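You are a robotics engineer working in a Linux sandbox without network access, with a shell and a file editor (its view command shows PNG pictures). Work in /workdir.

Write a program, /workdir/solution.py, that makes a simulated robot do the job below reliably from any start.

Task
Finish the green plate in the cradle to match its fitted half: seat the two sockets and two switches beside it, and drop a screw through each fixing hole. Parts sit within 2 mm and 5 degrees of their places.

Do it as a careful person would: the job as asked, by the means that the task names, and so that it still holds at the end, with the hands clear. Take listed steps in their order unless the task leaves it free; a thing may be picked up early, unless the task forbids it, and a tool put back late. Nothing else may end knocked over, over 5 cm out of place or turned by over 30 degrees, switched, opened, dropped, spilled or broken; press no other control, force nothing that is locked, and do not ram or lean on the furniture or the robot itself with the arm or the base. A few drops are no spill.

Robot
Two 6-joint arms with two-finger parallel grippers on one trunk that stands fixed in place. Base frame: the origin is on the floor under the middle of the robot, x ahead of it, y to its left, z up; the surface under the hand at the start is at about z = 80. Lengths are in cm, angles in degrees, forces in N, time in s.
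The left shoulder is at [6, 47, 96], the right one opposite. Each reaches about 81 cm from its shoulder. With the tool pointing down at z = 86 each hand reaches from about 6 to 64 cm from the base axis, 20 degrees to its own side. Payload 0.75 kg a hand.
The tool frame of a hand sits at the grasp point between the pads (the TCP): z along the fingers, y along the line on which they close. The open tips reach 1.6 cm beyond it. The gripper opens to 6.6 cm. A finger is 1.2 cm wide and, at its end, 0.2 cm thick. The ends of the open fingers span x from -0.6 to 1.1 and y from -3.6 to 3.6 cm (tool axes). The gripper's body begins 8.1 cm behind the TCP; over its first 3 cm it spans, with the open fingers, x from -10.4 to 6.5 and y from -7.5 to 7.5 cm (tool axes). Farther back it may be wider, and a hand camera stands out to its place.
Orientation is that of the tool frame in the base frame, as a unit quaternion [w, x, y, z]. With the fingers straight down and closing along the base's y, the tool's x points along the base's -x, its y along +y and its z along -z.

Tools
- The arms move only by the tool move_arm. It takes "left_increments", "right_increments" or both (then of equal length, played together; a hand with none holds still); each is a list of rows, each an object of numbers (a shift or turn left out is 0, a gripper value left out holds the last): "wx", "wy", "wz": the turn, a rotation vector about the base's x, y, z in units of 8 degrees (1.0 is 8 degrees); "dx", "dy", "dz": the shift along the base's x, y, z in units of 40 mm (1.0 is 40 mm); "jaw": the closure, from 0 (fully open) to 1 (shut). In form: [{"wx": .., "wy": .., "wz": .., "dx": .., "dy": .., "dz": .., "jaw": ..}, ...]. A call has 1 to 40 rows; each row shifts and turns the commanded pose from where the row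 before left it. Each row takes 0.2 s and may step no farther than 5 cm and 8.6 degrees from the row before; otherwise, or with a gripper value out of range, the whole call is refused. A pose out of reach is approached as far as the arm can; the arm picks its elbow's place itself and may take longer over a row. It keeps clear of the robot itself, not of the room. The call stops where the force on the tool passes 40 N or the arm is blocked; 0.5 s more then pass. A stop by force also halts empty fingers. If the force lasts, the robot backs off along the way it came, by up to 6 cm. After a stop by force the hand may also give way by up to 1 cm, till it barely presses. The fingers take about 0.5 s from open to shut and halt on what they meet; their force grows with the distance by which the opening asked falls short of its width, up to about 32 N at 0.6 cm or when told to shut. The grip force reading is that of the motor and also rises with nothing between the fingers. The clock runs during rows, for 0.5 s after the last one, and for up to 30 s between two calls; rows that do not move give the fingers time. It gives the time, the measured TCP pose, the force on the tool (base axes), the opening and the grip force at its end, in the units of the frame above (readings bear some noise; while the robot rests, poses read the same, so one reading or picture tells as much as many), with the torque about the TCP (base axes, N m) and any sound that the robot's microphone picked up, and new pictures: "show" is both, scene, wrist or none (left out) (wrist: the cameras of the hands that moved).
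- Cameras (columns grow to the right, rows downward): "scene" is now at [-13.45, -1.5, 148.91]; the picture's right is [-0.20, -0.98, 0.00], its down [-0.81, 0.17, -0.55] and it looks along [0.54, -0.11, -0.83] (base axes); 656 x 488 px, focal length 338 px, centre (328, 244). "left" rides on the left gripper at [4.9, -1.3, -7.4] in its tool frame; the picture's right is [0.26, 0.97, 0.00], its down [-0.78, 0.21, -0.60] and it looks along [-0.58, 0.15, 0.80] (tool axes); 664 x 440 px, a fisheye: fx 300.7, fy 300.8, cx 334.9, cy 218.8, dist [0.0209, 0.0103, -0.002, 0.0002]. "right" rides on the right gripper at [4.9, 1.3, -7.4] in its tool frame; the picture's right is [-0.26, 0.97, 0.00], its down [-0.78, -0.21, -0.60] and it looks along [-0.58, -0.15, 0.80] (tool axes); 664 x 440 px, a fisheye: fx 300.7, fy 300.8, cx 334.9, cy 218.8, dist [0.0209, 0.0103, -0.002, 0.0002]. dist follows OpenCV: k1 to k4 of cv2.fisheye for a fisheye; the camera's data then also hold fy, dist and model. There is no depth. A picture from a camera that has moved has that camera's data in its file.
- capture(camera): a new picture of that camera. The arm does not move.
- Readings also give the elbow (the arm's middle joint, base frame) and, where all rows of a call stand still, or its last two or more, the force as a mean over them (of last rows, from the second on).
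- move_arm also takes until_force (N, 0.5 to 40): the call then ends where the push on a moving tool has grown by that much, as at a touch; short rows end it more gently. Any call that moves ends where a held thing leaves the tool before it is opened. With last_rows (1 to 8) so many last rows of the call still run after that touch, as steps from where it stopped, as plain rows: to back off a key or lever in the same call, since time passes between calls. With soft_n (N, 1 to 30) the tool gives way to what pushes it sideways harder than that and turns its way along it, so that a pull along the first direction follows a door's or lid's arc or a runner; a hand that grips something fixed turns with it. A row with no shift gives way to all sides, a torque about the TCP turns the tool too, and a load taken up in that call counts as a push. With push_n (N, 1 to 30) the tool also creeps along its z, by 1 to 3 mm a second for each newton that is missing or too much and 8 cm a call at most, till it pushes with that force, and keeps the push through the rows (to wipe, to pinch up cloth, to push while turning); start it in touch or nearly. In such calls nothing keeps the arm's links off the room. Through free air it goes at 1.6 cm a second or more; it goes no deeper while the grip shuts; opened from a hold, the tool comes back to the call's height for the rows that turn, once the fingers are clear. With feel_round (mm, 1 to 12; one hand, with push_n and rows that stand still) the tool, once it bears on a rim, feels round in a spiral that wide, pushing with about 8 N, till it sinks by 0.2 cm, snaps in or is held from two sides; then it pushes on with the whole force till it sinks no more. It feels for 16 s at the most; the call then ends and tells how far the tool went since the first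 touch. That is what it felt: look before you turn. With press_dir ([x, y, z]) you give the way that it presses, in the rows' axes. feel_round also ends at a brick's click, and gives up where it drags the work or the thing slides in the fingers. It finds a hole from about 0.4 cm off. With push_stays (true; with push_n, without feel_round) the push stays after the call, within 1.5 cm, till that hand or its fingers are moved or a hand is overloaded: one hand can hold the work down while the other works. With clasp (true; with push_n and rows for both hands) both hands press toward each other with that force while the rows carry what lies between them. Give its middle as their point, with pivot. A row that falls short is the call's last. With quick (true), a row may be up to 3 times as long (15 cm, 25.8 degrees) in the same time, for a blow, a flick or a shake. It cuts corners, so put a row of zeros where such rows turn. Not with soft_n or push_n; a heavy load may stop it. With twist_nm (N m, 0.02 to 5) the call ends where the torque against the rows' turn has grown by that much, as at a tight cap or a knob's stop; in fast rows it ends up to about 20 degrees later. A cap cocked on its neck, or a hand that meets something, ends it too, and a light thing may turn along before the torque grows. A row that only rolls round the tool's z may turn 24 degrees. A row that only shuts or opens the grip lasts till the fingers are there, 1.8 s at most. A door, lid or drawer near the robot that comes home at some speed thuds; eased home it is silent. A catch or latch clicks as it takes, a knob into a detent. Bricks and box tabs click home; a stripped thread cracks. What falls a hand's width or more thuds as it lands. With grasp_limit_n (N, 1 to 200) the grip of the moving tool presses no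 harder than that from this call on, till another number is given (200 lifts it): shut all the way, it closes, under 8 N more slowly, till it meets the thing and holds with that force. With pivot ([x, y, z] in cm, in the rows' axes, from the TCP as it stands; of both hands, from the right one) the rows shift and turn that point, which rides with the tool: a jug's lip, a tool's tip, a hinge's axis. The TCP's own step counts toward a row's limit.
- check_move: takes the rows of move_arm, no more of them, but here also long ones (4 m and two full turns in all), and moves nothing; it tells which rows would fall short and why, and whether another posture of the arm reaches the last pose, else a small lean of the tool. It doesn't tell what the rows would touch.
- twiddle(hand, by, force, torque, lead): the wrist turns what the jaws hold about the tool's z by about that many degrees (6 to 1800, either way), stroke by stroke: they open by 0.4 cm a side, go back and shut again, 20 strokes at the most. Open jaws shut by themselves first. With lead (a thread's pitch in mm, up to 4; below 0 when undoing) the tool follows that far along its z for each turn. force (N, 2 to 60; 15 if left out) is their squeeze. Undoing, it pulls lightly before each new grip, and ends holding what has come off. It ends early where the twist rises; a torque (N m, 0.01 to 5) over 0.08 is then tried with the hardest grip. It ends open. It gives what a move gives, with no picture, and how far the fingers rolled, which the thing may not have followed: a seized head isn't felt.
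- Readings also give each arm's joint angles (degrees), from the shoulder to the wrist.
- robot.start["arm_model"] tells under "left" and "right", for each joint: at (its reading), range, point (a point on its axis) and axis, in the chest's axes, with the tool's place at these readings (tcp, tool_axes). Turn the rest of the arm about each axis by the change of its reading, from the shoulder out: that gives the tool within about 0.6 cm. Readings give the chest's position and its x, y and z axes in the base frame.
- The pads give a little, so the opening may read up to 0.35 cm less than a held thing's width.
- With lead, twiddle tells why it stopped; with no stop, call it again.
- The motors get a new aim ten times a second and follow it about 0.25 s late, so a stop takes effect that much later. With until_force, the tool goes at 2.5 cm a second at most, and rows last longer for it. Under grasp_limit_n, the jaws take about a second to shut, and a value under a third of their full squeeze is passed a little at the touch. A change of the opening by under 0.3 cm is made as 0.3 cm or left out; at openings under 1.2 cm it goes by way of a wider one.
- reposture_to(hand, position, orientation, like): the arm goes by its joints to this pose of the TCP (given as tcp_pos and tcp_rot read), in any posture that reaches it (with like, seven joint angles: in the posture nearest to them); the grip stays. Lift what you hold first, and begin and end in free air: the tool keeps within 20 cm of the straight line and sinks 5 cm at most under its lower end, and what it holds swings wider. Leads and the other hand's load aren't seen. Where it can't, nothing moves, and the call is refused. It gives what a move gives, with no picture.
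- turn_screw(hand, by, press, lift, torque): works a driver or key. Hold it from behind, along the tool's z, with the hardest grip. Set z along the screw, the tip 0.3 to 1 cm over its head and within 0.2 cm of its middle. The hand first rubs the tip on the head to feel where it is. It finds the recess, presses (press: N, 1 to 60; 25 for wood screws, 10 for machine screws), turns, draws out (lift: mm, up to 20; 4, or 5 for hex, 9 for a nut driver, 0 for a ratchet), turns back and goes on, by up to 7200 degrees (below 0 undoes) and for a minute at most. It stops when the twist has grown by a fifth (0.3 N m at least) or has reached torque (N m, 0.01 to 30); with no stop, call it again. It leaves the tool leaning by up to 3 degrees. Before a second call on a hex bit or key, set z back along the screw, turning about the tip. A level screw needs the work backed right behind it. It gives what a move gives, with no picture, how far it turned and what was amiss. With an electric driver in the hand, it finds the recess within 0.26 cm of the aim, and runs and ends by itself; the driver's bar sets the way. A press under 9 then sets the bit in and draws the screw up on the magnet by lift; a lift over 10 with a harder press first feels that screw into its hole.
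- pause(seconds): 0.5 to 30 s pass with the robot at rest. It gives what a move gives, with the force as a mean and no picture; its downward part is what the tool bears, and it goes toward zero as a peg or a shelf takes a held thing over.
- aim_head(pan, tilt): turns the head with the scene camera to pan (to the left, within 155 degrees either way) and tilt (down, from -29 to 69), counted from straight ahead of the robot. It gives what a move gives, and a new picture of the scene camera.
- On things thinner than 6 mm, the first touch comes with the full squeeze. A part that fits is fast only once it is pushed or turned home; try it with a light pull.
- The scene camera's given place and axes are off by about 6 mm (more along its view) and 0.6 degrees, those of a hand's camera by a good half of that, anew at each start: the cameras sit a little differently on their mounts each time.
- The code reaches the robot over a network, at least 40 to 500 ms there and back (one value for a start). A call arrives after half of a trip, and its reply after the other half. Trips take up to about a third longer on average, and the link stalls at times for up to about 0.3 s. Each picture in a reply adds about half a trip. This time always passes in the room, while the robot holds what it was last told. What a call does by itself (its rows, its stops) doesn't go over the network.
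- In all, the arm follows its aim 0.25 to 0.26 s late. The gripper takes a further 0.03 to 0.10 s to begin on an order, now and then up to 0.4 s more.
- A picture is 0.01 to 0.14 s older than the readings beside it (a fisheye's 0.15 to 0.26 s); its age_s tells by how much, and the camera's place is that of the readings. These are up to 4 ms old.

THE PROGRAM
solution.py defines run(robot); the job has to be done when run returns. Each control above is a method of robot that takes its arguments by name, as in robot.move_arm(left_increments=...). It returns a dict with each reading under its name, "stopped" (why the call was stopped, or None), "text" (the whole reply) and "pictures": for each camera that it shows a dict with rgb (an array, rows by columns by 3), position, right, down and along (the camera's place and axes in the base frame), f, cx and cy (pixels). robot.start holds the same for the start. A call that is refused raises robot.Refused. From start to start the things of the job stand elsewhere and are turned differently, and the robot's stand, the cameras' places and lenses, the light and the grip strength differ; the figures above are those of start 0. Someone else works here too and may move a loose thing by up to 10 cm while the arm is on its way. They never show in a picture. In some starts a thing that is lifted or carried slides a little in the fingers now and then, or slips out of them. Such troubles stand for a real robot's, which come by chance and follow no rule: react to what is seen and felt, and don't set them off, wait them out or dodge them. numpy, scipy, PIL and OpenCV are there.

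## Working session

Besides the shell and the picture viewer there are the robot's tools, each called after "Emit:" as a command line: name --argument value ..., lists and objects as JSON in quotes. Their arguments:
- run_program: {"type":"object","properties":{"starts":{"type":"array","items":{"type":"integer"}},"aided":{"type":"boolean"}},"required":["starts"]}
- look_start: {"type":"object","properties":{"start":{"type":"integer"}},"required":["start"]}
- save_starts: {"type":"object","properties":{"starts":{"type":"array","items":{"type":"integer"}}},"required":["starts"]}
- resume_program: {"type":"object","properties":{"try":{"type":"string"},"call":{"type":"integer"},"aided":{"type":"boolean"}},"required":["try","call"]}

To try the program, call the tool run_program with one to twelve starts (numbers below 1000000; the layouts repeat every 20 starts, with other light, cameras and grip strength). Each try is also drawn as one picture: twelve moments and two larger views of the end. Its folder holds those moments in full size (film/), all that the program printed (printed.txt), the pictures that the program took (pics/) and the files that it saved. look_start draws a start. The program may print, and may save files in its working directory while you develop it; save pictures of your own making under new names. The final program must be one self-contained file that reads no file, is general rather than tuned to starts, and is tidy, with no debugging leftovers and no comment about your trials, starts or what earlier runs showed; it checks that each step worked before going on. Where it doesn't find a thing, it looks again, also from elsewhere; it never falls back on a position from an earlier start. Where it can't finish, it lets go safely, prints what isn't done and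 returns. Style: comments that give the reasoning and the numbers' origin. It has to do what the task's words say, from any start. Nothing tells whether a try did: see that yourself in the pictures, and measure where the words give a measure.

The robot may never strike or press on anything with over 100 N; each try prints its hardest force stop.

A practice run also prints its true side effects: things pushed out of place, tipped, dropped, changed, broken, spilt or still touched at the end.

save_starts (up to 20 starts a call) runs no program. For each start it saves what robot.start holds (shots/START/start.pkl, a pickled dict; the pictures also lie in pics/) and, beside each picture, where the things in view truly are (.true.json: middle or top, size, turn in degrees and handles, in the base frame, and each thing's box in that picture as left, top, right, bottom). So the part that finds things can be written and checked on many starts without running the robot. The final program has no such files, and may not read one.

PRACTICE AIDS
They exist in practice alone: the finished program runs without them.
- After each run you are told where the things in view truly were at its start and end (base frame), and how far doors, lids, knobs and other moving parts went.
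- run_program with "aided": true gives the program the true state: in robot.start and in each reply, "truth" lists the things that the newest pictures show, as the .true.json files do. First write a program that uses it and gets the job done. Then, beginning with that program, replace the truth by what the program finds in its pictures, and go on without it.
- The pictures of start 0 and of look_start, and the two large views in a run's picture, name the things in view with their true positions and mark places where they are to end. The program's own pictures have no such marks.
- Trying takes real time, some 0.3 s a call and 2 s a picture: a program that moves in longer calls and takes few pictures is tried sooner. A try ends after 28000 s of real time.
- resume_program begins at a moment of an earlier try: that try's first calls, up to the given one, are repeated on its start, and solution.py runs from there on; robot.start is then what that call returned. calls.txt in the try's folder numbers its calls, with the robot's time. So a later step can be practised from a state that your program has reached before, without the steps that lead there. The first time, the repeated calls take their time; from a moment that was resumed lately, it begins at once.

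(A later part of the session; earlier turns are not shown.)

```bash
cd /workdir && cat src/c_cloth.py src/d_edges.py
```

```text
# ---------------------------------------------------------------- the cloth as a map

def cloth_pattern(view):
    """A picture's stripe pattern and where it shows cloth.

    The pattern is a ratio of colours, so shadows and exposure drop out; all stripes come
    out higher than the magenta ground. Cloth is what is coloured, not dark like the
    fingers, not green like the plate, and near some magenta.
    """
    r, g, b = cv2.split(blur(view.rgb, 0.7))
    total = r + g + b + 20
    high, low = np.maximum.reduce([r, g, b]), np.minimum.reduce([r, g, b])
    other = (high < 0.33 * view.level) | (high - low < 0.15 * high) | (g - np.maximum(r, b) > 0.13 * total)
    other = cv2.morphologyEx(other.astype(np.uint8), cv2.MORPH_OPEN, disc(2))
    near = cv2.distanceTransform((~view.magenta).astype(np.uint8), cv2.DIST_L2, 3) < 14
    return (0.7 * g - r) / total, (near & ~grown(other, 4)).astype(np.float32)


def search_blocks(a, a_ok, b, b_ok, size, reach):
    """Where blocks of a lie in b, by correlation: their centres and their shifts."""
    def detail(image, ok):
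        return (image - blur(image * ok, 8) / (blur(ok, 8) + 1e-3)) * ok
    a, b = detail(a, a_ok), np.pad(detail(b, b_ok), reach)
    centres, shifts = [], []
    for v in range(0, a.shape[0] - size + 1, size // 2):
        for u in range(0, a.shape[1] - size + 1, size // 2):
            block = np.s_[v:v + size, u:u + size]
            if a_ok[block].mean() < 0.6 or b_ok[block].mean() < 0.4 or a[block].std() < 0.012:
                continue
            score = cv2.matchTemplate(b[v:v + size + 2 * reach, u:u + size + 2 * reach],
                                      a[block], cv2.TM_CCOEFF_NORMED)
            _, best, _, at = cv2.minMaxLoc(score)
            if best > 0.6:
                centres.append((u + size / 2, v + size / 2))
                shifts.append(np.subtract(at, reach))
    return np.reshape(centres, (-1, 2)).astype(float), np.reshape(shifts, (-1, 2)).astype(float)


def flow_blocks(a, b, ok, size, sigma):
    """The same for shifts of about a pixel, from the gradients. Each block has its own
    gain and offset, and comes with a 2 x 2 weight, as a stripe tells little along itself."""
    cover = blur(ok, sigma)
    a, b = blur(a * ok, sigma) / (cover + 1e-4), blur(b * ok, sigma) / (cover + 1e-4)
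    rows, columns = a.shape[0] // size, a.shape[1] // size

    def blocks(image):
        image = image[:rows * size, :columns * size].reshape(rows, size, columns, size)
        return image.transpose(0, 2, 1, 3).reshape(rows * columns, -1)
    w = blocks((cover > 0.9).astype(np.float32))
    keep = w.mean(1) > 0.4
    w = w[keep]
    count = w.sum(1)
    layers = [a, b, cv2.Scharr(b, -1, 1, 0) / 32, cv2.Scharr(b, -1, 0, 1) / 32]
    layers = np.stack([blocks(layer)[keep] for layer in layers], 1)
    layers = (layers - (layers * w[:, None]).sum(2, keepdims=True) / count[:, None, None]) * w[:, None]
    M = (layers @ layers.transpose(0, 2, 1)).astype(float) / count[:, None, None]
    x = np.linalg.solve(M[:, 1:, 1:] + 1e-7 * np.eye(3), M[:, 1:, :1])[..., 0]
    left = M[:, 0, 0] - (x * M[:, 1:, 0]).sum(1)
    good = (x[:, 0] > 0.25) & (x[:, 0] < 4) & (left < 0.2 * M[:, 0, 0]) & (M[:, 0, 0] > 0.012 ** 2)
    x, M, left = x[good], M[good], left[good]
    weight = M[:, 2:, 2:] * (x[:, 0] ** 2 / (left + 0.01 * M[:, 0, 0]))[:, None, None] * 4
    v, u = np.divmod(np.flatnonzero(keep)[good], columns)
    return np.c_[u, v] * size + (size - 1) / 2, x[:, 1:] / x[:, :1], weight


def softened(errors, weights, scale):
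    """Weights lowered for matches that lie far off (Cauchy), and the matches' misfits."""
    misfit = np.einsum("ni,nij,nj->n", errors, weights, errors)
    return weights / (1 + misfit / scale ** 2)[:, None, None], misfit


def resect(view, uv, points, weights, guess, scales):
    """Moves the view's camera till the world points fall on their pixels. The guess
    holds it loosely (1 cm, 3 degrees) where the points leave it free."""
    prior = np.diag([1, 1, 1, 400, 400, 400.0])
    for scale in scales:
        errors = uv - view.project(points)
        J = -view.gain(points) @ motion_matrix(points - view.eye)
        W, misfit = softened(errors, weights, scale)
        JW = J.transpose(0, 2, 1) @ W
        H = (JW @ J).sum(0) + prior
        pull = (JW @ errors[..., None]).sum(0)[:, 0] + prior @ between(view.T, guess)
        view.T = nudged(view.T, np.linalg.solve(H, pull))
    return H, misfit


class Cloth:
    """A map of the tablecloth, made anew in each run from the hands' own pictures.

    Matching a picture with it gives the camera's true pose, which the readings do not.
    """
    CELL = 0.06                      # about a pixel of the survey pictures
    CORNER = np.array([10.0, -85.0])  # covers all that the two hands reach
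    SHAPE = (2400, 1150)

    def __init__(self):
        self.views = []
        self.clear()

    def clear(self):
        self.sum = np.zeros(self.SHAPE, np.float32)
        self.weight = np.zeros(self.SHAPE, np.float32)

    def paint(self, view):
        """Blends a picture in; near, steep views count most, and the rims fade out."""
        reach = 1.5 * (view.eye[2] - TABLE)
        low = np.maximum((view.eye[:2] - reach - self.CORNER) / self.CELL, 0).astype(int)
        high = np.minimum((view.eye[:2] + reach - self.CORNER) / self.CELL, self.SHAPE[::-1]).astype(int)
        xy = np.dstack(np.meshgrid(*map(np.arange, low, high))) * self.CELL + self.CORNER
        points = np.dstack([xy, np.full(xy.shape[:2], TABLE)])
        uv = view.project(points)
        inside = np.pad(view.is_cloth[1:-1, 1:-1].astype(np.uint8), 1)
        fade = np.minimum(cv2.distanceTransform(inside, cv2.DIST_L2, 3) / 15, 1) ** 2
        distance = np.linalg.norm(points - view.eye, axis=-1)
        height = view.eye[2] - TABLE
        weight = sample(fade, uv) * (20 * height / distance ** 2) ** 4
        weight *= np.clip((1.8 - distance / height) / 0.2, 0, 1)
        window = np.s_[low[1]:high[1], low[0]:high[0]]
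        self.sum[window] += weight * sample(view.pattern, uv)
        self.weight[window] += weight

    def add(self, view):
        self.views.append(view)
        self.paint(view)

    def expected(self, view, step):
        """The map as this view should see it, and where that is known."""
        ground = view.ground(step)
        at = (ground[..., :2] - self.CORNER) / self.CELL
        weight = sample(self.weight, at)
        steep = np.linalg.norm(ground - view.eye, axis=-1) < 3.5 * (view.eye[2] - TABLE)
        return sample(self.sum, at) / (weight + 1e-9), ((weight > 1e-3) & steep).astype(np.float32)

    def locate(self, view, reach, needed):
        """Corrects view.T, which may be `reach` pixels off. Tells whether that is sure."""
        guess = view.T
        half, half_ok = blur(view.pattern, 0.8)[::2, ::2], view.is_cloth[::2, ::2]
        for pixels in ([reach // 2] if reach > 12 else []) + [6]:
            at, shift = search_blocks(half, half_ok, *self.expected(view, 2), 32, pixels)
            if len(at) < 6:
                view.T = guess
                return False
            uv, points = 2 * at, view.on_level(2 * (at + shift), TABLE)
            agree = self.consensus(view, uv, points)
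            resect(view, uv[agree], points[agree], np.tile(np.eye(2) / 9, (agree.sum(), 1, 1)), guess, (9, 2, 1))
        for step, size, sigma in ((2, 16, 1.5), (2, 16, 0.8), (1, 28, 1.3)):
            seen, known = self.expected(view, step)
            a, ok = (half, half_ok) if step == 2 else (view.pattern, view.is_cloth)
            at, shift, weights = flow_blocks(a, seen, ok * known, size, sigma)
            if len(at) < 10:
                view.T = guess
                return False
            points = view.on_level(step * (at + shift), TABLE)
            H, misfit = resect(view, step * at, points, weights / step ** 2, guess, (4, 2, 1.5))
        view.blocks, view.share = int((misfit < 4).sum()), (misfit < 4).mean()
        view.doubt = np.sqrt(np.trace(np.linalg.inv(H)[:3, :3]))
        if view.blocks < 10 or view.share < needed:
            view.T = guess
            return False
        return True

    @staticmethod
    def consensus(view, uv, points):
        """The largest set of matches that one small move of the camera explains (RANSAC)."""
        errors = uv - view.project(points)
        J = -view.gain(points) @ motion_matrix(points - view.eye)
        picks = np.random.default_rng(0).integers(len(uv), size=(400, 3))
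        A, e = J[picks].reshape(-1, 6, 6), errors[picks].reshape(-1, 6, 1)
        At = A.transpose(0, 2, 1)
        moves = np.linalg.solve(At @ A + 4 * np.diag([1, 1, 1, 400, 400, 400]), At @ e)[..., 0]
        off = np.linalg.norm(np.einsum("nij,mj->mni", J, moves) - errors, axis=-1)
        return off[np.argmin(np.minimum(off, 6).sum(1))] < 6

    def adjust(self):
        """Fits all the map's pictures to each other (bundle adjustment), which takes out
        the drift and slant that adding them one by one leaves."""
        views = self.views
        for sigma in (1.5, 0.8):
            pairs = []
            for i, a in enumerate(views):
                ground = a.ground(2)
                half = blur(a.pattern, 0.8)[::2, ::2]
                for j, b in enumerate(views):
                    if i == j or np.linalg.norm(a.eye - b.eye) > 32:
                        continue
                    uv = b.project(ground)
                    ok = a.is_cloth[::2, ::2] * (sample(b.is_cloth, uv) > 0.99)
                    for view in (a, b):
                        ok = ok * (np.linalg.norm(ground - view.eye, axis=-1) < 2 * (view.eye[2] - TABLE))
                    at, shift, weights = flow_blocks(half, sample(blur(b.pattern, 0.8), uv), ok, 16, sigma)
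                    if len(at) > 5:
                        pairs.append((i, j, 2 * at, b.project(a.on_level(2 * (at + shift), TABLE)), weights / 4))
            for scale in (4, 2, 1.5, 1.5):
                H, pull = np.zeros((6 * len(views),) * 2), np.zeros(6 * len(views))
                for i, view in enumerate(views):
                    own = np.arange(6 * i, 6 * i + 6)
                    H[own, own] = [1, 1, 1, 100, 100, 100]
                    pull[own] = H[own, own] * between(view.T, view.read)
                for i, j, uv, uv_other, weights in pairs:
                    a, b = views[i], views[j]
                    points = b.on_level(uv_other, TABLE)
                    errors, gain, ray = uv - a.project(points), a.gain(points), points - b.eye
                    slide = np.eye(3) - (ray / ray[:, 2:])[:, :, None] * Z
                    J = np.concatenate([-gain @ motion_matrix(points - a.eye),
                                        gain @ slide @ motion_matrix(ray)], 2)
                    JW = J.transpose(0, 2, 1) @ softened(errors, weights, scale)[0]
                    both = np.r_[6 * i:6 * i + 6, 6 * j:6 * j + 6]
                    H[np.ix_(both, both)] += (JW @ J).sum(0)
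                    pull[both] += (JW @ errors[..., None]).sum(0)[:, 0]
                for view, move in zip(views, np.linalg.solve(H, pull).reshape(-1, 6)):
                    view.T = nudged(view.T, move)
        self.pairs = pairs

    def repaint(self):
        self.clear()
        for view in self.views:
            self.paint(view)


# ---------------------------------------------------------------- fitting outlines
# An outline is an array n x 3 x 3: for each of n points its place, its tangent and
# the direction in which the picture gets darker across it.

def segment(a, b, darker, spacing, trim=0.0):
    a, b = np.array(a, float), np.array(b, float)
    length, along = np.linalg.norm(b - a), unit(b - a)
    steps = np.linspace(trim, length - trim, max(2, int(length / spacing)))
    return np.array([[a + s * along, along, darker] for s in steps])


def rectangle(centre, length, width, spacing, trim, sign=1):
    """A level rectangle, bright inside (sign 1) or dark inside (sign -1)."""
    x, y = X * length / 2, Y * width / 2
    return np.concatenate([segment(centre + u - v, centre + u + v, sign * unit(u), spacing, trim)
                           for u, v in ((x, y), (-x, y), (y, x), (-y, x))])


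def hole(centre, diameter, count=12):
    out = [turn(Z, 360 * k / count) @ X for k in range(count)]
    return np.array([[centre + o * diameter / 2, np.cross(Z, o), -o] for o in out])


def placed(T, outline):
    outline = outline @ T[:3, :3].T
    outline[:, 0] += T[:3, 3]
    return outline


def find_edges(view, image, outline, reach, contrast, free=None):
    """Seeks each point's edge within `reach` pixels across it.

    Gives the edge's pixel, the direction of the search, whether the point could be seen
    (`free` marks such pixels) and whether an edge was there.
    """
    points = outline[:, 0]
    uv = view.project(points)
    along = unit(view.project(points + 0.01 * outline[:, 1]) - uv + 1e-12)
    across = np.c_[-along[:, 1], along[:, 0]]
    across *= np.sign(((view.project(points + 0.01 * outline[:, 2]) - uv) * across).sum(1))[:, None]
    steps = np.arange(-reach - 1, reach + 1.01, 0.5)
    lines = uv[:, None] + steps[None, :, None] * across[:, None]
    profile = sample(image, lines)
    fall = (profile[:, :-4] + profile[:, 1:-3] - profile[:, 3:-1] - profile[:, 4:]) / 3
    steps = steps[2:-2]
    free = np.ones(image.shape, np.float32) if free is None else free
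    clear = sample(free, lines)[:, 2:-2] > 0.99
    best = np.argmax(fall * clear * (1 - 0.3 * (steps / reach) ** 2), 1)
    k, rows = np.clip(best, 1, len(steps) - 2), np.arange(len(uv))
    a, b, c = fall[rows, k - 1], fall[rows, k], fall[rows, k + 1]
    offset = steps[k] + 0.25 * np.clip((c - a) / np.maximum(2 * b - a - c, 1e-9), -1, 1)
    seen = clear[:, len(steps) // 2]
    found = seen & (best == k) & (b > contrast) & clear[rows, k - 1] & clear[rows, k + 1]
    return uv + offset[:, None] * across, across, seen, found


def fit_outlines(T, sightings, prior, reaches, guess=None):
    """Moves the pose T till its outlines lie on the pictures' edges.

    sightings(T) lists (view, image, outline, contrast, free). `prior` is the 6 x 6 weight
    that ties T to the guess. Gives the pose, the share of the visible points that lie
    within a pixel of an edge, and the number of those.
    """
    guess = T if guess is None else guess
    for reach in reaches:
        matches, visible = [], 0
        for view, image, outline, contrast, free in sightings(T):
            uv, across, seen, found = find_edges(view, image, placed(T, outline), reach, contrast, free)
            matches.append((view, outline[found, 0], uv[found], across[found]))
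            visible += seen.sum()
        for scale in (reach / 2, reach / 4, reach / 6):
            errors, J = [], []
            for view, model, uv, across in matches:
                points = apply(T, model)
                errors.append(((uv - view.project(points)) * across).sum(1))
                J.append((across[:, None] @ view.gain(points) @ motion_matrix(points - T[:3, 3]))[:, 0])
            errors, J = np.concatenate(errors), np.concatenate(J)
            JW = J.T / (1 + (errors / max(scale, 0.5)) ** 2)
            T = nudged(T, np.linalg.solve(JW @ J + prior, JW @ errors + prior @ between(T, guess)))
    on_edge = int((np.abs(errors) < 1).sum())
    return T, on_edge / max(visible, 1), on_edge


def stiffness(shift, degrees):
    """The prior of a pose that is known to these amounts (each one number or three)."""
    return np.diag(np.r_[np.ones(3) * shift, np.radians(np.ones(3) * degrees)] ** -2.0)
```

```bash
cd /workdir && cat src/e_models.py src/g_chain.py
```

```text
# ---------------------------------------------------------------- the things' shapes
# All sizes are measured on the things, in close pictures. The plate's frame lies in the
# middle of its top, x across it and y toward the fitted half. A part's frame lies in the
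# middle of its face, x along it; seated, its axes are the plate's.

PLATE_TOP = TABLE + 2.85
PLATE_SIZE = (7.8, 30.3)
SLOTS = [("socket", -2.33), ("switch", -5.85), ("switch", -8.11), ("socket", -11.63)]
CUT_OUT = {"socket": (3.574, 3.27), "switch": (3.574, 1.275)}
PART_LENGTH = 5.6
PART_WIDTH = {"socket": 4.5, "switch": 2.2}
PART_TOP = TABLE + 2.05          # a loose part stands on its terminals
FLANGE = 0.5
FIXING = 2.3                     # the fixing holes lie this far from a part's middle
SOCKET_HOLES = [(1.154, 0, 0.71), (-0.197, 0.922, 0.46), (-0.197, -0.922, 0.46),
                (-1.098, 0.84, 0.46), (-1.098, -0.84, 0.46)]     # x, y, diameter; earth first
CRADLE = np.array([[-5.4, -16.8, -2.85], [5.4, 16.8, 0.2]])      # box round it, in the plate's frame
ROW = np.array([[-2.8, -13.9, 0], [2.8, 13.9, FLANGE]])          # and round the seated parts
BLOCK_TOP = TABLE + 1.8
BLOCK = np.array([[-2.7, -5.45, -1.8], [2.7, 5.45, 0]])


def finger_outline(opening, eye):
    """The fingers' sharp edges that stand against the background, in the hand frame."""
    pieces = []
    for s in (1, -1):
        def inner(d):
            return np.array([-0.49 - 0.359 * d, s * (opening / 2 + 0.102 * d), -d])

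        def outer(d):
            return np.array([0.49 + 0.198 * d, s * (opening / 2 + 0.206 + 0.448 * d), -d])
        pieces.append(segment(outer(0.2), outer(2.3), -s * Y, 0.08))
        if opening > 2 and s * eye[1] < opening / 2 - 0.5:
            pieces.append(segment(inner(0), inner(0) + 0.98 * X, -Z, 0.05, 0.12))
            pieces.append(segment(inner(0.3), inner(3.5), s * Y, 0.1))
    return np.concatenate(pieces)


def hull_mask(lens, corners):
    """The pixels that a convex body covers, given its corners in the camera's frame."""
    flat = corners[:, :2] / np.maximum(corners[:, 2:], 0.05)
    ring = cv2.convexHull(np.float32(flat))[:, 0]
    ring = unit(np.c_[ring, np.ones(len(ring))])
    rim = np.concatenate([np.linspace(a, b, 12) for a, b in zip(ring, np.roll(ring, -1, 0))])
    return cv2.fillPoly(np.zeros(lens.pixels.shape[:2], np.uint8), [np.int32(lens.project(rim).round())], 1) > 0


def finger_mask(lens, mount, opening):
    """The pixels that the fingers cover: each is a wedge on a block."""
    mask = False
    for s in (1, -1):
        wedge = [(x, y, -d) for d in (0, 7.2) for x in (-0.49 - 0.359 * d, 0.49 + 0.198 * d)
                 for y in (0.102 * d, 0.206 + 0.448 * d)]
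        block = [(x, y, -d) for x in (-1.8, 1.8) for y, d in ((0.6, 7.9), (1.6, 4.5), (3.5, 5.0), (4.0, 7.9))]
        for body in (wedge, block):
            mask = mask | hull_mask(lens, apply(inv(mount), (np.array(body) + opening / 2 * Y) * [1, s, 1]))
    return mask


def fit_mount(mount, views):
    """The camera's pose in the hand frame, from how the fingers show at several openings."""
    frames = []
    for view in views:
        frame = copy.copy(view)
        frame.T = np.eye(4)
        frames.append((frame, 60 * np.log(view.high + 20)))

    def sightings(T):
        return [(frame, image, finger_outline(frame.opening, inv(T)[:3, 3]), 12, None) for frame, image in frames]
    T, share, _ = fit_outlines(inv(mount), sightings, stiffness(0.5, 0.1), (24, 16, 8, 4, 2))
    print("mount", share, between(mount, inv(T)).round(3))  #DEV
    return inv(T) if share > 0.5 else mount


def plate_sightings(view, T, empty):
    """The plate's rim, and the cut-outs and holes of the slots that are still empty."""
    rim = rectangle(np.zeros(3), *PLATE_SIZE, 0.25, 1.0)
    found = [(view, view.green, rim, 10, view.free)]
    for kind, y in empty:
        inner = [rectangle(y * Y, *CUT_OUT[kind], 0.15, 0.2, -1)] + [hole((x, y, 0), 0.39, 8) for x in (FIXING, -FIXING)]
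        found.append((view, view.rgb[..., 1], np.concatenate(inner), 10, view.free))
    return found


def part_sightings(view, T, kind):
    """A part's holes and the rim of its face. The rim is rounded, so the edge that shows
    moves round it with the line of sight; a side that faces the camera ends in a second edge."""
    eye, bevel = apply(inv(T), view.eye), 0.08
    half = np.array([PART_LENGTH, PART_WIDTH[kind], 0]) / 2
    face = [hole((x, 0, 0), 0.32, 10) for x in (FIXING, -FIXING)]
    face += [hole((x, y, 0), size) for x, y, size in SOCKET_HOLES if kind == "socket"]
    sides = []
    for out in (X, -X, Y, -Y):
        along = np.cross(Z, out)
        centre = out * (half - bevel) - bevel * Z
        grazed = unit(np.cross(along, eye - centre))
        top = centre + bevel * (grazed if grazed[2] > 0 else unit(out - grazed[2] * Z))
        face.append(segment(top - along * half, top + along * half, out, 0.15, 0.25))
        if grazed[2] < -0.3:
            bottom = centre - (FLANGE - 2 * bevel) * Z + bevel * grazed
            sides.append(segment(bottom - along * half, bottom + along * half, grazed, 0.3, 0.25))
    found = [(view, view.low, np.concatenate(face), 10, view.free)]
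    return found + [(view, 100 * view.low / (view.high + 10), outline, 8, view.free) for outline in sides]


def fit_part(view, kind, T, prior, reaches=(8, 4, 2, 2)):
    return fit_outlines(T, lambda T: part_sightings(view, T, kind), prior, reaches)


def part_box(kind):
    half = np.array([PART_LENGTH, PART_WIDTH[kind]]) / 2
    return np.array([[*-half, TABLE - PART_TOP], [*half, 0.35 * (kind == "switch")]])


def grid_points(centre, half, cell, z):
    """A level grid of world points; its columns run along x and its rows along y."""
    steps = np.arange(-round(half / cell), round(half / cell) + 1) * cell
    x, y = np.meshgrid(centre[0] + steps, centre[1] + steps)
    return np.dstack([x, y, np.full(x.shape, z)])


def within(points, centre, length, width):
    return (np.abs(points[..., :2] - centre[:2]) < (length / 2, width / 2)).all(-1)


def find_shape(views, layers, stencil, size, centre, reach, z, yaws, cell, least):
    """Lays the pictures' layers out on the level z and slides and turns a stencil over them.
    Gives the matches that score at least so much of 1, best first, as (score, pose)."""
    points = grid_points(centre, reach + size, cell, z)
    total, weight = 0, 1e-9
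    for view in views:
        uv = view.project(points)
        seen = (sample(view.free, uv) * np.linalg.norm((points - view.eye) / 20, axis=-1) ** -4)[..., None]
        total = total + seen * np.dstack([sample(np.float32(layer), uv) for layer in layers(view)])
        weight = weight + seen
    best, best_yaw = -np.inf, 0
    for yaw in yaws:
        weights = np.float32(np.dstack(stencil(grid_points((0, 0), size, cell, 0) @ turn(Z, yaw))))
        scores = cv2.matchTemplate(np.float32(total / weight), weights, cv2.TM_CCORR) / weights.clip(0).sum()
        best, best_yaw = np.maximum(best, scores), np.where(scores > best, yaw, best_yaw)
    rim = len(weights) // 2
    return [(best[v, u], pose(turn(Z, best_yaw[v, u]), points[v + rim, u + rim]))
            for v, u in peaks(best, least, int(0.6 * rim))]


def find_plate(views, centre, reach, yaws, cell):
    """The green plate, told from other green things by its size and its white half."""
    def layers(view):
        return view.green > 0.22 * view.high + 3, view.white

    def stencil(points):
        plate, fitted = within(points, 0 * Y, *PLATE_SIZE), within(points, 7 * Y, PART_LENGTH, 13.8)
        cut = np.any([within(points, y * Y, *CUT_OUT[kind]) for kind, y in SLOTS], 0)
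        around = within(points, 0 * Y, *np.add(PLATE_SIZE, 3))
        green = plate & ~fitted & ~cut
        return green - 0.5 * (around & ~green), fitted - 0.5 * (around & ~fitted)
    found = find_shape(views, layers, stencil, 17, centre, reach, PLATE_TOP, yaws, cell, 0.5)
    print("plate", [(round(s, 2), T[:2, 3]) for s, T in found])  #DEV
    return found[0][1] if found else None


def find_block(views, plate, centre, reach, cell):
    """The wooden block that holds screws: a brown patch of its size with cloth all round."""
    def layers(view):
        r, g, b = cv2.split(blur(view.rgb, 0.7))
        return (r > 1.1 * g) & (r < 1.9 * g) & (g > 1.1 * b), view.magenta

    def stencil(points):
        top, around = (within(points, 0 * Y, *(2 * BLOCK[1, :2] + rim)) for rim in (0, 2))
        return top - 0.5 * (around & ~top), -1.0 * top
    found = find_shape(views, layers, stencil, 7, centre, reach, BLOCK_TOP, yaw_of(plate) + np.arange(-90, 90, 6), cell, 0.55)
    print("block", [(round(s, 2), (inv(plate) @ T)[:2, 3]) for s, T in found])  #DEV
    return found[0][1] if found else None


def box_corners(T, box):
    return apply(T, [(x, y, z) for x in box[:, 0] for y in box[:, 1] for z in box[:, 2]])


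def box_distance(points, T, box):
    local = apply(inv(T), points)
    return np.linalg.norm(local - np.clip(local, *box), axis=-1)


def hand_points(opening):
    """Points on the fingers and on the front of the gripper's body, in the hand frame."""
    fingers = [(x, s * (opening / 2 + y), -d) for s in (1, -1) for d in (0, 0.5, 1, 1.5, 2.2, 3, 4, 5)
               for x in (-0.49 - 0.359 * d, 0, 0.49 + 0.198 * d) for y in (0.102 * d, 0.206 + 0.448 * d)]
    body = [(x, y, -9.65) for x in np.linspace(-10.7, 6.3, 9) for y in np.linspace(-7.5, 7.5, 9)]
    return np.array(fingers), np.array(body)


# ---------------------------------------------------------------- the arms

def aimed(yaw, tilt=0.0):
    """The hand's axes. At 0, 0 the fingers point down and close along y, with the camera on
    the near side. A tilt turns them about that closing line; above 0 the camera rises."""
    return turn(Z, yaw) @ turn(Y, tilt) @ np.diag([-1.0, 1, -1])


def bearing(v):
    return np.degrees(np.arctan2(v[1], v[0]))


class Chain:
    """An arm's kinematics, from the joints to the hand frame: the tool's axes, with the
    origin midway between the ends of the fingertips."""
    USED = [0, 1, 3, 4, 5, 6]                     # the model's third joint is a blank
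    TIPS = pose(None, (0.27, 0, 1.55))            # the hand frame in the tool frame

    def __init__(self, start, side):
        model = start["arm_model"][side]
        chest = pose(np.array(start["chest axes"]).T, start["chest position"])
        self.rest = np.radians(np.array(model["at"])[self.USED])
        self.low, self.high = np.radians(np.array(model["range"])[self.USED]).T
        self.points = apply(chest, np.array(model["point"])[self.USED])
        self.axes = unit(np.array(model["axis"])[self.USED] @ chest[:3, :3].T)
        axes = Rotation.from_matrix(np.array(model["tool_axes"]).T).as_matrix()
        self.hand = chest @ pose(axes, model["tcp"]) @ self.TIPS
        self.shoulder = self.points[1]

    def links(self, q):
        """The hand's pose, and a point and the direction of each joint's axis."""
        T, points, axes = np.eye(4), [], []
        for point, axis, change in zip(self.points, self.axes, q - self.rest):
            points.append(T[:3, :3] @ point + T[:3, 3])
            axes.append(T[:3, :3] @ axis)
            R = cv2.Rodrigues(axis * change)[0]
            T = T @ pose(R, point - R @ point)
        return T @ self.hand, np.array(points), np.array(axes)

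    def forward(self, q):
        return self.links(q)[0]

    def jacobian(self, q):
        T, points, axes = self.links(q)
        return T, np.vstack([np.cross(axes, T[:3, 3] - points).T, axes.T])

    def loads(self, q):
        """Gravity's torque on each joint, with upper arm, forearm and hand weighing 1 each."""
        T, points, axes = self.links(q)
        load = np.zeros(6)
        for a, b, borne in ((points[1], points[2], 2), (points[2], points[4], 3), (points[4], T[:3, 3], 6)):
            load[:borne] += (np.cross((a + b) / 2 - points[:borne], -Z) * axes[:borne]).sum(1)
        return load

    def seed(self, goal):
        """The usual elbow-up posture, with the waist and the last joint turned to the goal."""
        q = np.radians([0.0, 15, 95, 0, 70, 0])
        for k in (0, 5):
            T, points, axes = self.links(q)
            a, b = (M[:3, 1] if k else M[:3, 3] - points[0] for M in (T, goal))
            q[k] = np.radians((bearing(b) - bearing(a) + 180) % 360 - 180) * np.sign(axes[k, 2])
        return np.clip(q, self.low, self.high)

    def inverse(self, goal, q):
        """The joints near q that give this hand pose, or None."""
        weight = np.array([1, 1, 1, 20, 20, 20.0])
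        for _ in range(25):
            T, J = self.jacobian(q)
            error, J = between(T, goal) * weight, J * weight[:, None]
            if np.abs(error).max() < 1e-3:
                return q
            step = np.linalg.solve(J.T @ J + 0.2 * np.eye(6), J.T @ error)
            q = np.clip(q + step * min(1, 0.4 / np.abs(step).max()), self.low, self.high)
        return None
```

```bash
cd /workdir && cat src/h_arm.py src/k_scene.py
```

```text
class Trouble(Exception):
    """A step did not work; the caller looks again and retries, or gives up."""


class Lag:
    """By how much the joints rest short of their command, learnt from every move (Kalman).

    Its five causes, six numbers each: the offset of the robot's aim from ours, sag under
    load, friction, the growth of friction with load, and a remainder that goes with the place.
    """
    # Means and spreads are those of slow ramps of each joint in both ways (cm and degrees).
    FRICTION = np.radians([0.33, 0.3, 0.3, 0.1, 0.1, 0.3])
    GROWTH = np.radians([0, 0.004, 0.003, 0, 0, 0])
    SPREAD = np.r_[0.5, 0.5, 0.5, np.radians([1, 1, 1] + [0, 0.01, 0.02, 0.05, 0.05, 0] + [0.12] * 6
                                            + [0, 0.003, 0.003, 0.01, 0.01, 0] + [0.15] * 6)]
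    DRIFT = np.r_[0.003, 0.003, 0.003, np.radians([0.03] * 3), np.zeros(24)]
    JERK = np.radians([0.1, 0.13, 0.16, 0.15, 0.15, 0.2])

    def __init__(self, chain):
        self.chain = chain
        self.causes = np.r_[np.zeros(12), self.FRICTION, self.GROWTH, np.zeros(6)]
        self.doubt = np.diag(self.SPREAD ** 2)

    def terms(self, q, way):
        load = self.chain.loads(q)
        weight = np.array([1, 1, 1, 20, 20, 20.0])
        J = self.chain.jacobian(q)[1] * weight[:, None]
        back = np.linalg.solve(J.T @ J + np.eye(6), J.T * weight)
        return np.hstack([back, np.diag(load), np.diag(way), np.diag(way * np.abs(load)), np.eye(6)])

    def command(self, q, way=np.zeros(6)):
        """The command at which the joints slide through q in this way (1, -1), or rest (0)."""
        return q + self.terms(q, way) @ self.causes

    def learn(self, q, way, command, travelled):
        kept = np.r_[np.ones(24), np.full(6, np.exp(-travelled / 0.4))]
        self.causes = self.causes * kept
        self.doubt = self.doubt * np.outer(kept, kept) + np.diag(self.SPREAD ** 2 * (1 - kept ** 2) + self.DRIFT ** 2)
        H = self.terms(q, way)
        noise = self.JERK + (way == 0) * 2 * self.FRICTION
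        gain = self.doubt @ H.T @ np.linalg.inv(H @ self.doubt @ H.T + np.diag(noise ** 2))
        self.causes = self.causes + gain @ (command - q - H @ self.causes)
        self.doubt = self.doubt - gain @ H @ self.doubt


class Arm:
    """One arm: where its hand truly is, and how to get it somewhere in spite of friction."""
    WIDE = 6.6
    # Corners of the gripper's body in the hand frame, from the robot's description.
    BODY = np.array([[x, y, -9.65] for x in (-10.7, 6.3) for y in (-7.5, 7.5)])

    def __init__(self, robot, side):
        self.robot, self.side = robot, side
        self.chain = Chain(robot.start, side)
        self.lag = Lag(self.chain)
        self.command = self.chain.rest.copy()
        self.jaw = 0.0
        self.holds = None
        self.take(robot.start)
        picture = robot.start["pictures"][side]
        self.lens = Lens(picture)
        self.mount = inv(self.chain.forward(self.q)) @ View(picture, self.lens).read
        self.sightings = []                  # readings and true camera pose of located pictures
        self.errors = np.zeros(self.error_terms(self.q).shape[1])
        self.rest_error = np.zeros(6)

    def take(self, reply):
        """Notes a reply. The joints read to 0.1 degree only; the TCP's reading refines them."""
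        q = np.radians(np.array(reply[self.side + "_joint angles"])[Chain.USED])
        w, *xyz = reply[self.side + "_tcp_rot"]
        hand = pose(Rotation.from_quat([*xyz, w]).as_matrix(), reply[self.side + "_tcp_pos"]) @ Chain.TIPS
        T, J = self.chain.jacobian(q)
        weight = np.array([150, 150, 150, 1700, 1700, 1700.0])
        A = np.vstack([J * weight[:, None], 2000 * np.eye(6)])
        self.q = q + np.linalg.lstsq(A, np.r_[between(T, hand) * weight, np.zeros(6)], rcond=None)[0]
        self.opening = reply[self.side + "_opening"]

    # ------------------------------------------------------------ true pose

    def error_terms(self, q):
        """How the hand's true pose departs from its reading, per usual amount of each
        cause: joint zeros and scales, sag, the place of the base, the hand's own set."""
        T, J = self.chain.jacobian(q)
        base = np.vstack([motion_matrix((T[:3, 3] - self.chain.shoulder)[None])[0], np.eye(6)[3:]])
        return np.hstack([J * 0.05, J * np.sin(q) * 0.005, J * np.cos(q) * 0.005,
                          J * self.chain.loads(q) * 0.001, base * [1, 1, 0.3, 0.003, 0.003, 0.02],
                          np.kron(np.eye(2), T[:3, :3]) * [0.1, 0.1, 0.1, 0.01, 0.01, 0.01]])

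    def note(self, q, camera):
        self.sightings.append((self.chain.forward(q), self.error_terms(q), camera))

    def learn(self):
        """Fits those causes to all located pictures (good to 0.2 mm and 0.1 degree). What is
        left in the newest is kept too, so that hand and target agree with that picture."""
        weight = np.array([50, 50, 50, 500, 500, 500.0])
        A = np.concatenate([terms * weight[:, None] for _, terms, _ in self.sightings])
        b = np.concatenate([between(read, camera @ inv(self.mount)) * weight
                            for read, _, camera in self.sightings])
        trust = np.ones(len(b))
        for _ in range(3):
            self.errors = np.linalg.solve(A.T * trust @ A + np.eye(A.shape[1]), A.T * trust @ b)
            trust = 1 / (1 + ((b - A @ self.errors) / 3) ** 2)
        self.rest_error = (b - A @ self.errors)[-6:] / weight

    def error(self, q):
        return self.error_terms(q) @ self.errors + self.rest_error

    def hand_at(self, q):
        return nudged(self.chain.forward(q), self.error(q))

    @property
    def hand(self):
        return self.hand_at(self.q)

    def solve(self, goal, q):
        """The joints near q at which the hand truly has this pose, or None."""
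        for _ in range(3):
            if q is not None:
                q = self.chain.inverse(nudged(goal, -self.error(q)), q)
        return q

    def posture(self, goal):
        """The joints for a pose that the arm takes with ease, else None: 8 degrees off the
        joints' ends, elbow and wrist bent, and the gripper's body off the arm's own foot."""
        q = self.solve(goal, self.chain.seed(goal))
        if q is None or min((q - self.chain.low).min(), (self.chain.high - q).min()) < np.radians(8):
            return None
        near = apply(goal, np.vstack([self.BODY, self.BODY * [1, 0, 1], self.BODY * [0, 1, 1]])) - self.chain.shoulder
        if q[2] < np.radians(38) or q[4] < np.radians(18) or abs(q[3]) > 1.6 or np.hypot(*near.T[:2]).min() < 12:
            return None
        return q

    # ------------------------------------------------------------ moving

    def send(self, commands, **options):
        """Plays joint commands as rows. The robot keeps its aim to 0.01 cm, so the rows are
        differences of rounded places; else the roundings would add up."""
        tcp = [self.chain.forward(q) @ inv(Chain.TIPS) for q in [self.command] + commands]
        rows = []
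        for A, B in zip(tcp, tcp[1:]):
            shift, spin = B[:3, 3].round(2) - A[:3, 3].round(2), np.degrees(between(A, B)[3:])
            parts = int(max(np.linalg.norm(shift) / 4.9, np.linalg.norm(spin) / 8.4)) + 1
            values = np.r_[shift / 4, spin / 8] / parts
            rows += [dict(zip(("dx", "dy", "dz", "wx", "wy", "wz"), values.tolist()), jaw=self.jaw)] * parts
        for k in range(0, len(rows), 40):
            reply = self.robot.move_arm(**{self.side + "_increments": rows[k:k + 40]}, **options)
            self.take(reply)
            if reply["stopped"]:
                self.command = self.q.copy()
                self.lag.doubt[:6, :6] += np.diag(Lag.SPREAD[:6] ** 2)
                raise Trouble(f"the {self.side} arm was stopped: {reply['stopped']}")
        self.command = commands[-1]

    def follow(self, path, free=True):
        """Takes the joints along a path. Each is commanded ahead by its friction while it
        moves and left without strain at the end, so that it does not creep. Only a move
        through free air tells of the lag."""
        path = np.array([self.q, *path])
        steps = np.diff(path, axis=0)
        ways = np.sign(steps) * (np.abs(steps) > 1e-6) * (np.ptp(path, axis=0) > np.radians(0.08))
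        commands = [self.lag.command(q, way) for q, way in zip(path[1:], ways)]
        relaxed = self.lag.command(path[-1])
        self.send(commands + [commands[-1], relaxed])
        if free:
            run = np.zeros(6)
            for step in steps:
                run = np.where(step * run < 0, 0, run) + step
            run += self.q - path[-1]
            way = np.sign(run) * (np.abs(run) > np.radians(0.2))
            driven = np.where(way * ways[-1] > 0, commands[-1], relaxed)
            self.lag.learn(self.q, way, driven, np.abs(path[-1] - path[0]).max())

    def glide(self, postures, pace=3.0, free=True):
        """Passes through the postures at up to `pace` cm a row and eases into the last one:
        joints that arrive slowly come to rest nearest to where they should."""
        postures = np.array([self.q, *postures])
        poses = [self.chain.forward(q) for q in postures]
        moves = np.array([between(A, B) for A, B in zip(poses, poses[1:])])
        lengths = np.maximum(np.linalg.norm(moves[:, :3], axis=1), 25 * np.linalg.norm(moves[:, 3:], axis=1))
        marks = np.r_[0, np.cumsum(lengths + 1e-6)]
        stations, step = [0.0], 0.25
        while stations[-1] < marks[-1]:
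            step = min(pace, 2 * step, max(0.4 * (marks[-1] - stations[-1]), 0.1))
            stations.append(stations[-1] + step)
        self.follow(np.transpose([np.interp(stations[1:], marks, joint) for joint in postures.T]), free)

    def straight(self, goals, q):
        """Postures along straight lines from q through these poses."""
        postures, start = [], self.hand_at(q)
        for goal in goals:
            move = between(start, goal)
            count = int(np.linalg.norm(move * [1, 1, 1, 15, 15, 15]) / 1.5) + 1
            for k in range(count):
                q = self.solve(nudged(start, move * (k + 1) / count), q)
                if q is None:
                    raise Trouble(f"out of the {self.side} arm's reach")
                postures.append(q)
            start = goal
        return postures

    def line(self, *goals, pace=1.5, free=True):
        self.glide(self.straight(goals, self.q), pace, free)

    def settle(self, goal, tolerance, back, tries=6):
        """Goes to a pose till the fingertips are within the tolerance (hand axes) of it. A joint
        that has stopped does not start again by a hair, so every second try backs off first."""
        for k in range(tries):
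            self.line(*[shifted(goal, back)] * (k > 0 and k % 2 == 0), goal, pace=1.0)
            error = apply(inv(goal), self.hand[:3, 3])
            print("   settle", k, error.round(2))  #DEV
            if (np.abs(error) < tolerance).all():
                return True
        return False

    def travel(self, goal, floor):
        """Goes to a pose: up till the fingertips are at the floor height, across by the
        joints with the gripper's body over that height too, and down."""
        end = self.posture(goal)
        if end is None:
            raise Trouble(f"out of the {self.side} arm's reach")

        def lifted(T):
            lowest = min(apply(T, [3.3 * Y, -3.3 * Y])[:, 2].min(), apply(T, self.BODY)[:, 2].min())
            return shifted(T, Z * max(0, floor - lowest))
        up, down = self.straight([lifted(self.hand)], self.q), self.straight([lifted(goal)], end)[::-1]
        across = []
        for q in np.linspace(up[-1], down[0], int(np.abs(up[-1] - down[0]).max() / 0.1) + 2)[1:-1]:
            raised = self.solve(lifted(self.hand_at(q)), q)
            across.append(q if raised is None else raised)
        self.glide(up + across + down + [end])

    def set_jaw(self, opening):
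        """The fingers take this opening during the next move."""
        self.jaw = float(np.clip(1 - opening / self.WIDE, 0, 1))

    def grip(self, opening, rows=3, **options):
        self.set_jaw(opening)
        self.send([self.command] * rows, **options)


# ---------------------------------------------------------------- the workplace

class Workplace:
    """The arms, the cameras and what is known of the table."""
    HIGH = TABLE + 9.0           # a travel height well over all that stands in reach

    def __init__(self, robot):
        self.robot = robot
        self.left, self.right = Arm(robot, "left"), Arm(robot, "right")
        self.scene_lens = Lens(robot.start["pictures"]["scene"])
        self.cloth = Cloth()
        self.plate = self.block = None
        self.empty = list(SLOTS)
        self.loose = []                      # the loose things known to lie about

    def clearance(self, T, opening, but=None):
        """The room that a hand at T has from the table and all on it: the least of the fingers'
        distance and the gripper body's less 1 cm, as the body's shape is known only roughly."""
        fingers, body = (apply(T, points) for points in hand_points(opening))
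        boxes = [(self.plate, CRADLE), (self.plate, ROW), (self.block, BLOCK)]
        boxes += [(thing.T, thing.box) for thing in self.loose if thing is not but]
        room = min(fingers[:, 2].min() - TABLE + 0.5, body[:, 2].min() - TABLE - 1)
        for at, box in boxes:
            if at is not None:
                room = min(room, box_distance(fingers, at, box).min(), box_distance(body, at, box).min() - 1)
        return room

    def park(self, arm):
        """Takes a hand straight ahead of its shoulder, out of the other's way and the head's view."""
        goal = pose(aimed(0), arm.chain.shoulder + (26, 0, 3))
        if np.abs(between(arm.hand, goal) * [1, 1, 1, 20, 20, 20]).max() > 4:
            arm.travel(goal, self.HIGH)

    def overview(self, target):
        """A picture from the head, turned to the target."""
        way = target - self.robot.start["pictures"]["scene"]["position"]
        reply = self.robot.aim_head(pan=float(bearing(way)), tilt=float(min(angle(way, Z) - 90, 68)))
        return View(reply["pictures"]["scene"], self.scene_lens)

    def picture(self, arm):
        view = View(self.robot.capture(camera=arm.side)["pictures"][arm.side], arm.lens)
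        view.q, view.opening = arm.q, arm.opening
        view.T, view.read = arm.hand @ arm.mount, arm.chain.forward(arm.q) @ arm.mount
        view.free = np.float32(~grown(finger_mask(arm.lens, arm.mount, arm.opening), 3)
                               & (arm.lens.all_rays[..., 2] > 0.5))
        view.pattern, view.is_cloth = cloth_pattern(view)
        self.mask_fixtures(view)
        return view

    def mask_fixtures(self, view):
        """Wood looks like the yellow stripes, but stands higher and would mislead the map."""
        view.is_cloth *= view.free
        for T, box in ((self.plate, CRADLE + [0 * Z, 0.6 * Z]), (self.block, BLOCK)):
            if T is not None:
                view.is_cloth *= ~grown(hull_mask(view.lens, box_corners(inv(view.T) @ T, box)), 6)

    def look(self, arm):
        """A picture with its camera's true pose, from which the arm learns its own."""
        view = self.picture(arm)
        view.located = self.cloth.locate(view, 24 if arm.sightings else 64, 0.55)
        print("   look", self.robot.n, arm.side, view.located, getattr(view, "blocks", 0), round(getattr(view, "share", 0), 2), between(arm.hand, view.T @ inv(arm.mount))[:3].round(2))  #DEV
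        if view.located:
            arm.note(view.q, view.T)
            arm.learn()
        return view

    def lookout(self, arm, target, distance, swing=0):
        """A hand pose whose camera has the target in the free part of its picture, as steeply
        from above as the arm's reach allows."""
        sight = turn(Y, -12) @ Z
        yaw = bearing(target - arm.chain.shoulder) + swing
        for tilt in (12, 24, 0, 36, -12, -24, -36):
            R = aimed(yaw, tilt)
            T = pose(R, target - R @ (distance * sight + arm.mount[:3, 3]))
            T[2, 3] = max(T[2, 3], PLATE_TOP + 3.5)
            if arm.posture(T) is not None:
                return T
        return None

    def cover(self, arm, target):
        """Extends the map to the target, in steps that overlap what is known of it. An arm that
        has not found itself on the map yet begins with a look at the known part."""
        for _ in range(6):
            middles = np.array([view.on_level([view.lens.centre * (1, 0.5)], TABLE)[0] for view in self.cloth.views])
            way = (target - middles) * (1, 1, 0)
            k = np.argmin(np.linalg.norm(way, axis=1))
            distance = np.linalg.norm(way[k])
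            if distance < 7 and arm.sightings:
                return
            steps = (min(distance, 11),) if arm.sightings else (0, 5, 10)
            poses = [self.lookout(arm, middles[k] + step * unit(way[k]), 20) for step in steps]
            poses = [T for T in poses if T is not None]
            if not poses:
                return
            arm.set_jaw(arm.WIDE)
            arm.travel(poses[0], self.HIGH - 1)
            view = self.look(arm)
            if not view.located:
                return
            self.cloth.add(view)

    def survey(self):
        """Finds the plate and the block and maps the cloth round them. Gives the pictures."""
        for arm in (self.left, self.right):
            self.park(arm)
            view = View(self.robot.start["pictures"][arm.side], arm.lens)
            view.opening = self.robot.start[arm.side + "_opening"]
            arm.mount = fit_mount(arm.mount, [view])
        for y in (-15, -45, 25):
            scene = self.overview(np.array([40, y, TABLE]))
            plate = find_plate([scene], (40, y), 35, np.arange(0, 360, 4), 0.4)
            if plate is not None:
                break
        else:
            raise Trouble("the green plate is not in view")

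        # The path covers the plate, the strip before it and the screws beyond its empty end.
        arm, views = self.right, []
        path = [(-12, -14), (-14, -17), (-14, -24), (-13, -33), (-6, -35), (3, -33), (-6, -27), (3, -24),
                (-6, -19), (3, -14), (-2, -7), (-13, -5), (-2, 2), (-13, 6)]
        for k, spot in enumerate(path):
            T = self.lookout(arm, apply(plate, (*spot, TABLE - PLATE_TOP)), 18)
            if T is None:
                continue
            arm.set_jaw((6.6, 5.5, 4.4)[k % 3])
            arm.travel(T, self.HIGH - 1)
            view = self.picture(arm)
            if not self.cloth.views or self.cloth.locate(view, 48, 0.35):
                self.cloth.add(view)
                if len(self.cloth.views) in (2, 3, 6):
                    self.settle_map(arm)
            views.append(view)
        arm.mount = fit_mount(arm.mount, views)
        views = list(self.cloth.views)
        print("located", len(views))  #DEV
        self.settle_map(arm)
        self.plate = find_plate(views, plate[:3, 3], 7, yaw_of(plate) + np.arange(-10, 11), 0.2)
        if self.plate is None:
            raise Trouble("the hand's camera does not find the plate")
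        self.block = find_block(views, self.plate, apply(self.plate, -28 * Y), 14, 0.2)
        for view in views:
            self.mask_fixtures(view)
        self.settle_map(arm)
        if self.block is not None:
            self.block = find_block(views, self.plate, self.block[:3, 3], 2, 0.08)
        return views

    def settle_map(self, arm):
        """Fits the map's pictures together, and the arm's errors to them. Pictures alone leave
        the scale open: it comes from the plate, once that is found."""
        views = self.cloth.views
        self.cloth.adjust()
        if self.plate is not None:
            self.fit_plate(views, (10, 6, 3))
            ratios, weights = [], []
            for view in views:
                T, share, count = fit_outlines(self.plate, lambda T: plate_sightings(view, T, self.empty),
                                               stiffness(2, 0.02), (4, 2, 2))
                ratios.append((view.eye[2] - T[2, 3] + PLATE_TOP - TABLE) / (view.eye[2] - TABLE))
                weights.append(1e-9 + (share > 0.6) * count ** 2 * np.linalg.norm(view.eye - apply(T, -6 * Y)) ** -8.0 * 20 ** 8)
            scale, middle = np.average(ratios, weights=weights), apply(self.plate, (TABLE - PLATE_TOP) * Z)
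            print("scale", scale, np.round(ratios, 3), np.round(weights / np.sum(weights), 2))  #DEV
            for view in views:
                view.T = shifted(view.T, (scale - 1) * (view.eye - middle))
            self.fit_plate(views, (4, 2))
        self.cloth.repaint()
        arm.sightings = []
        for view in views:
            arm.note(view.q, view.T)
        arm.learn()

    def fit_plate(self, views, reaches):
        T, share, count = fit_outlines(self.plate, lambda T: [s for v in views for s in plate_sightings(v, T, self.empty)],
                                       stiffness((1, 1, 1e-4), (1e-3, 1e-3, 5)), reaches)
        print("fit plate", between(self.plate, T).round(3), round(share, 2), count)  #DEV
        if share > 0.4:
            self.plate = T
        return share > 0.4
```

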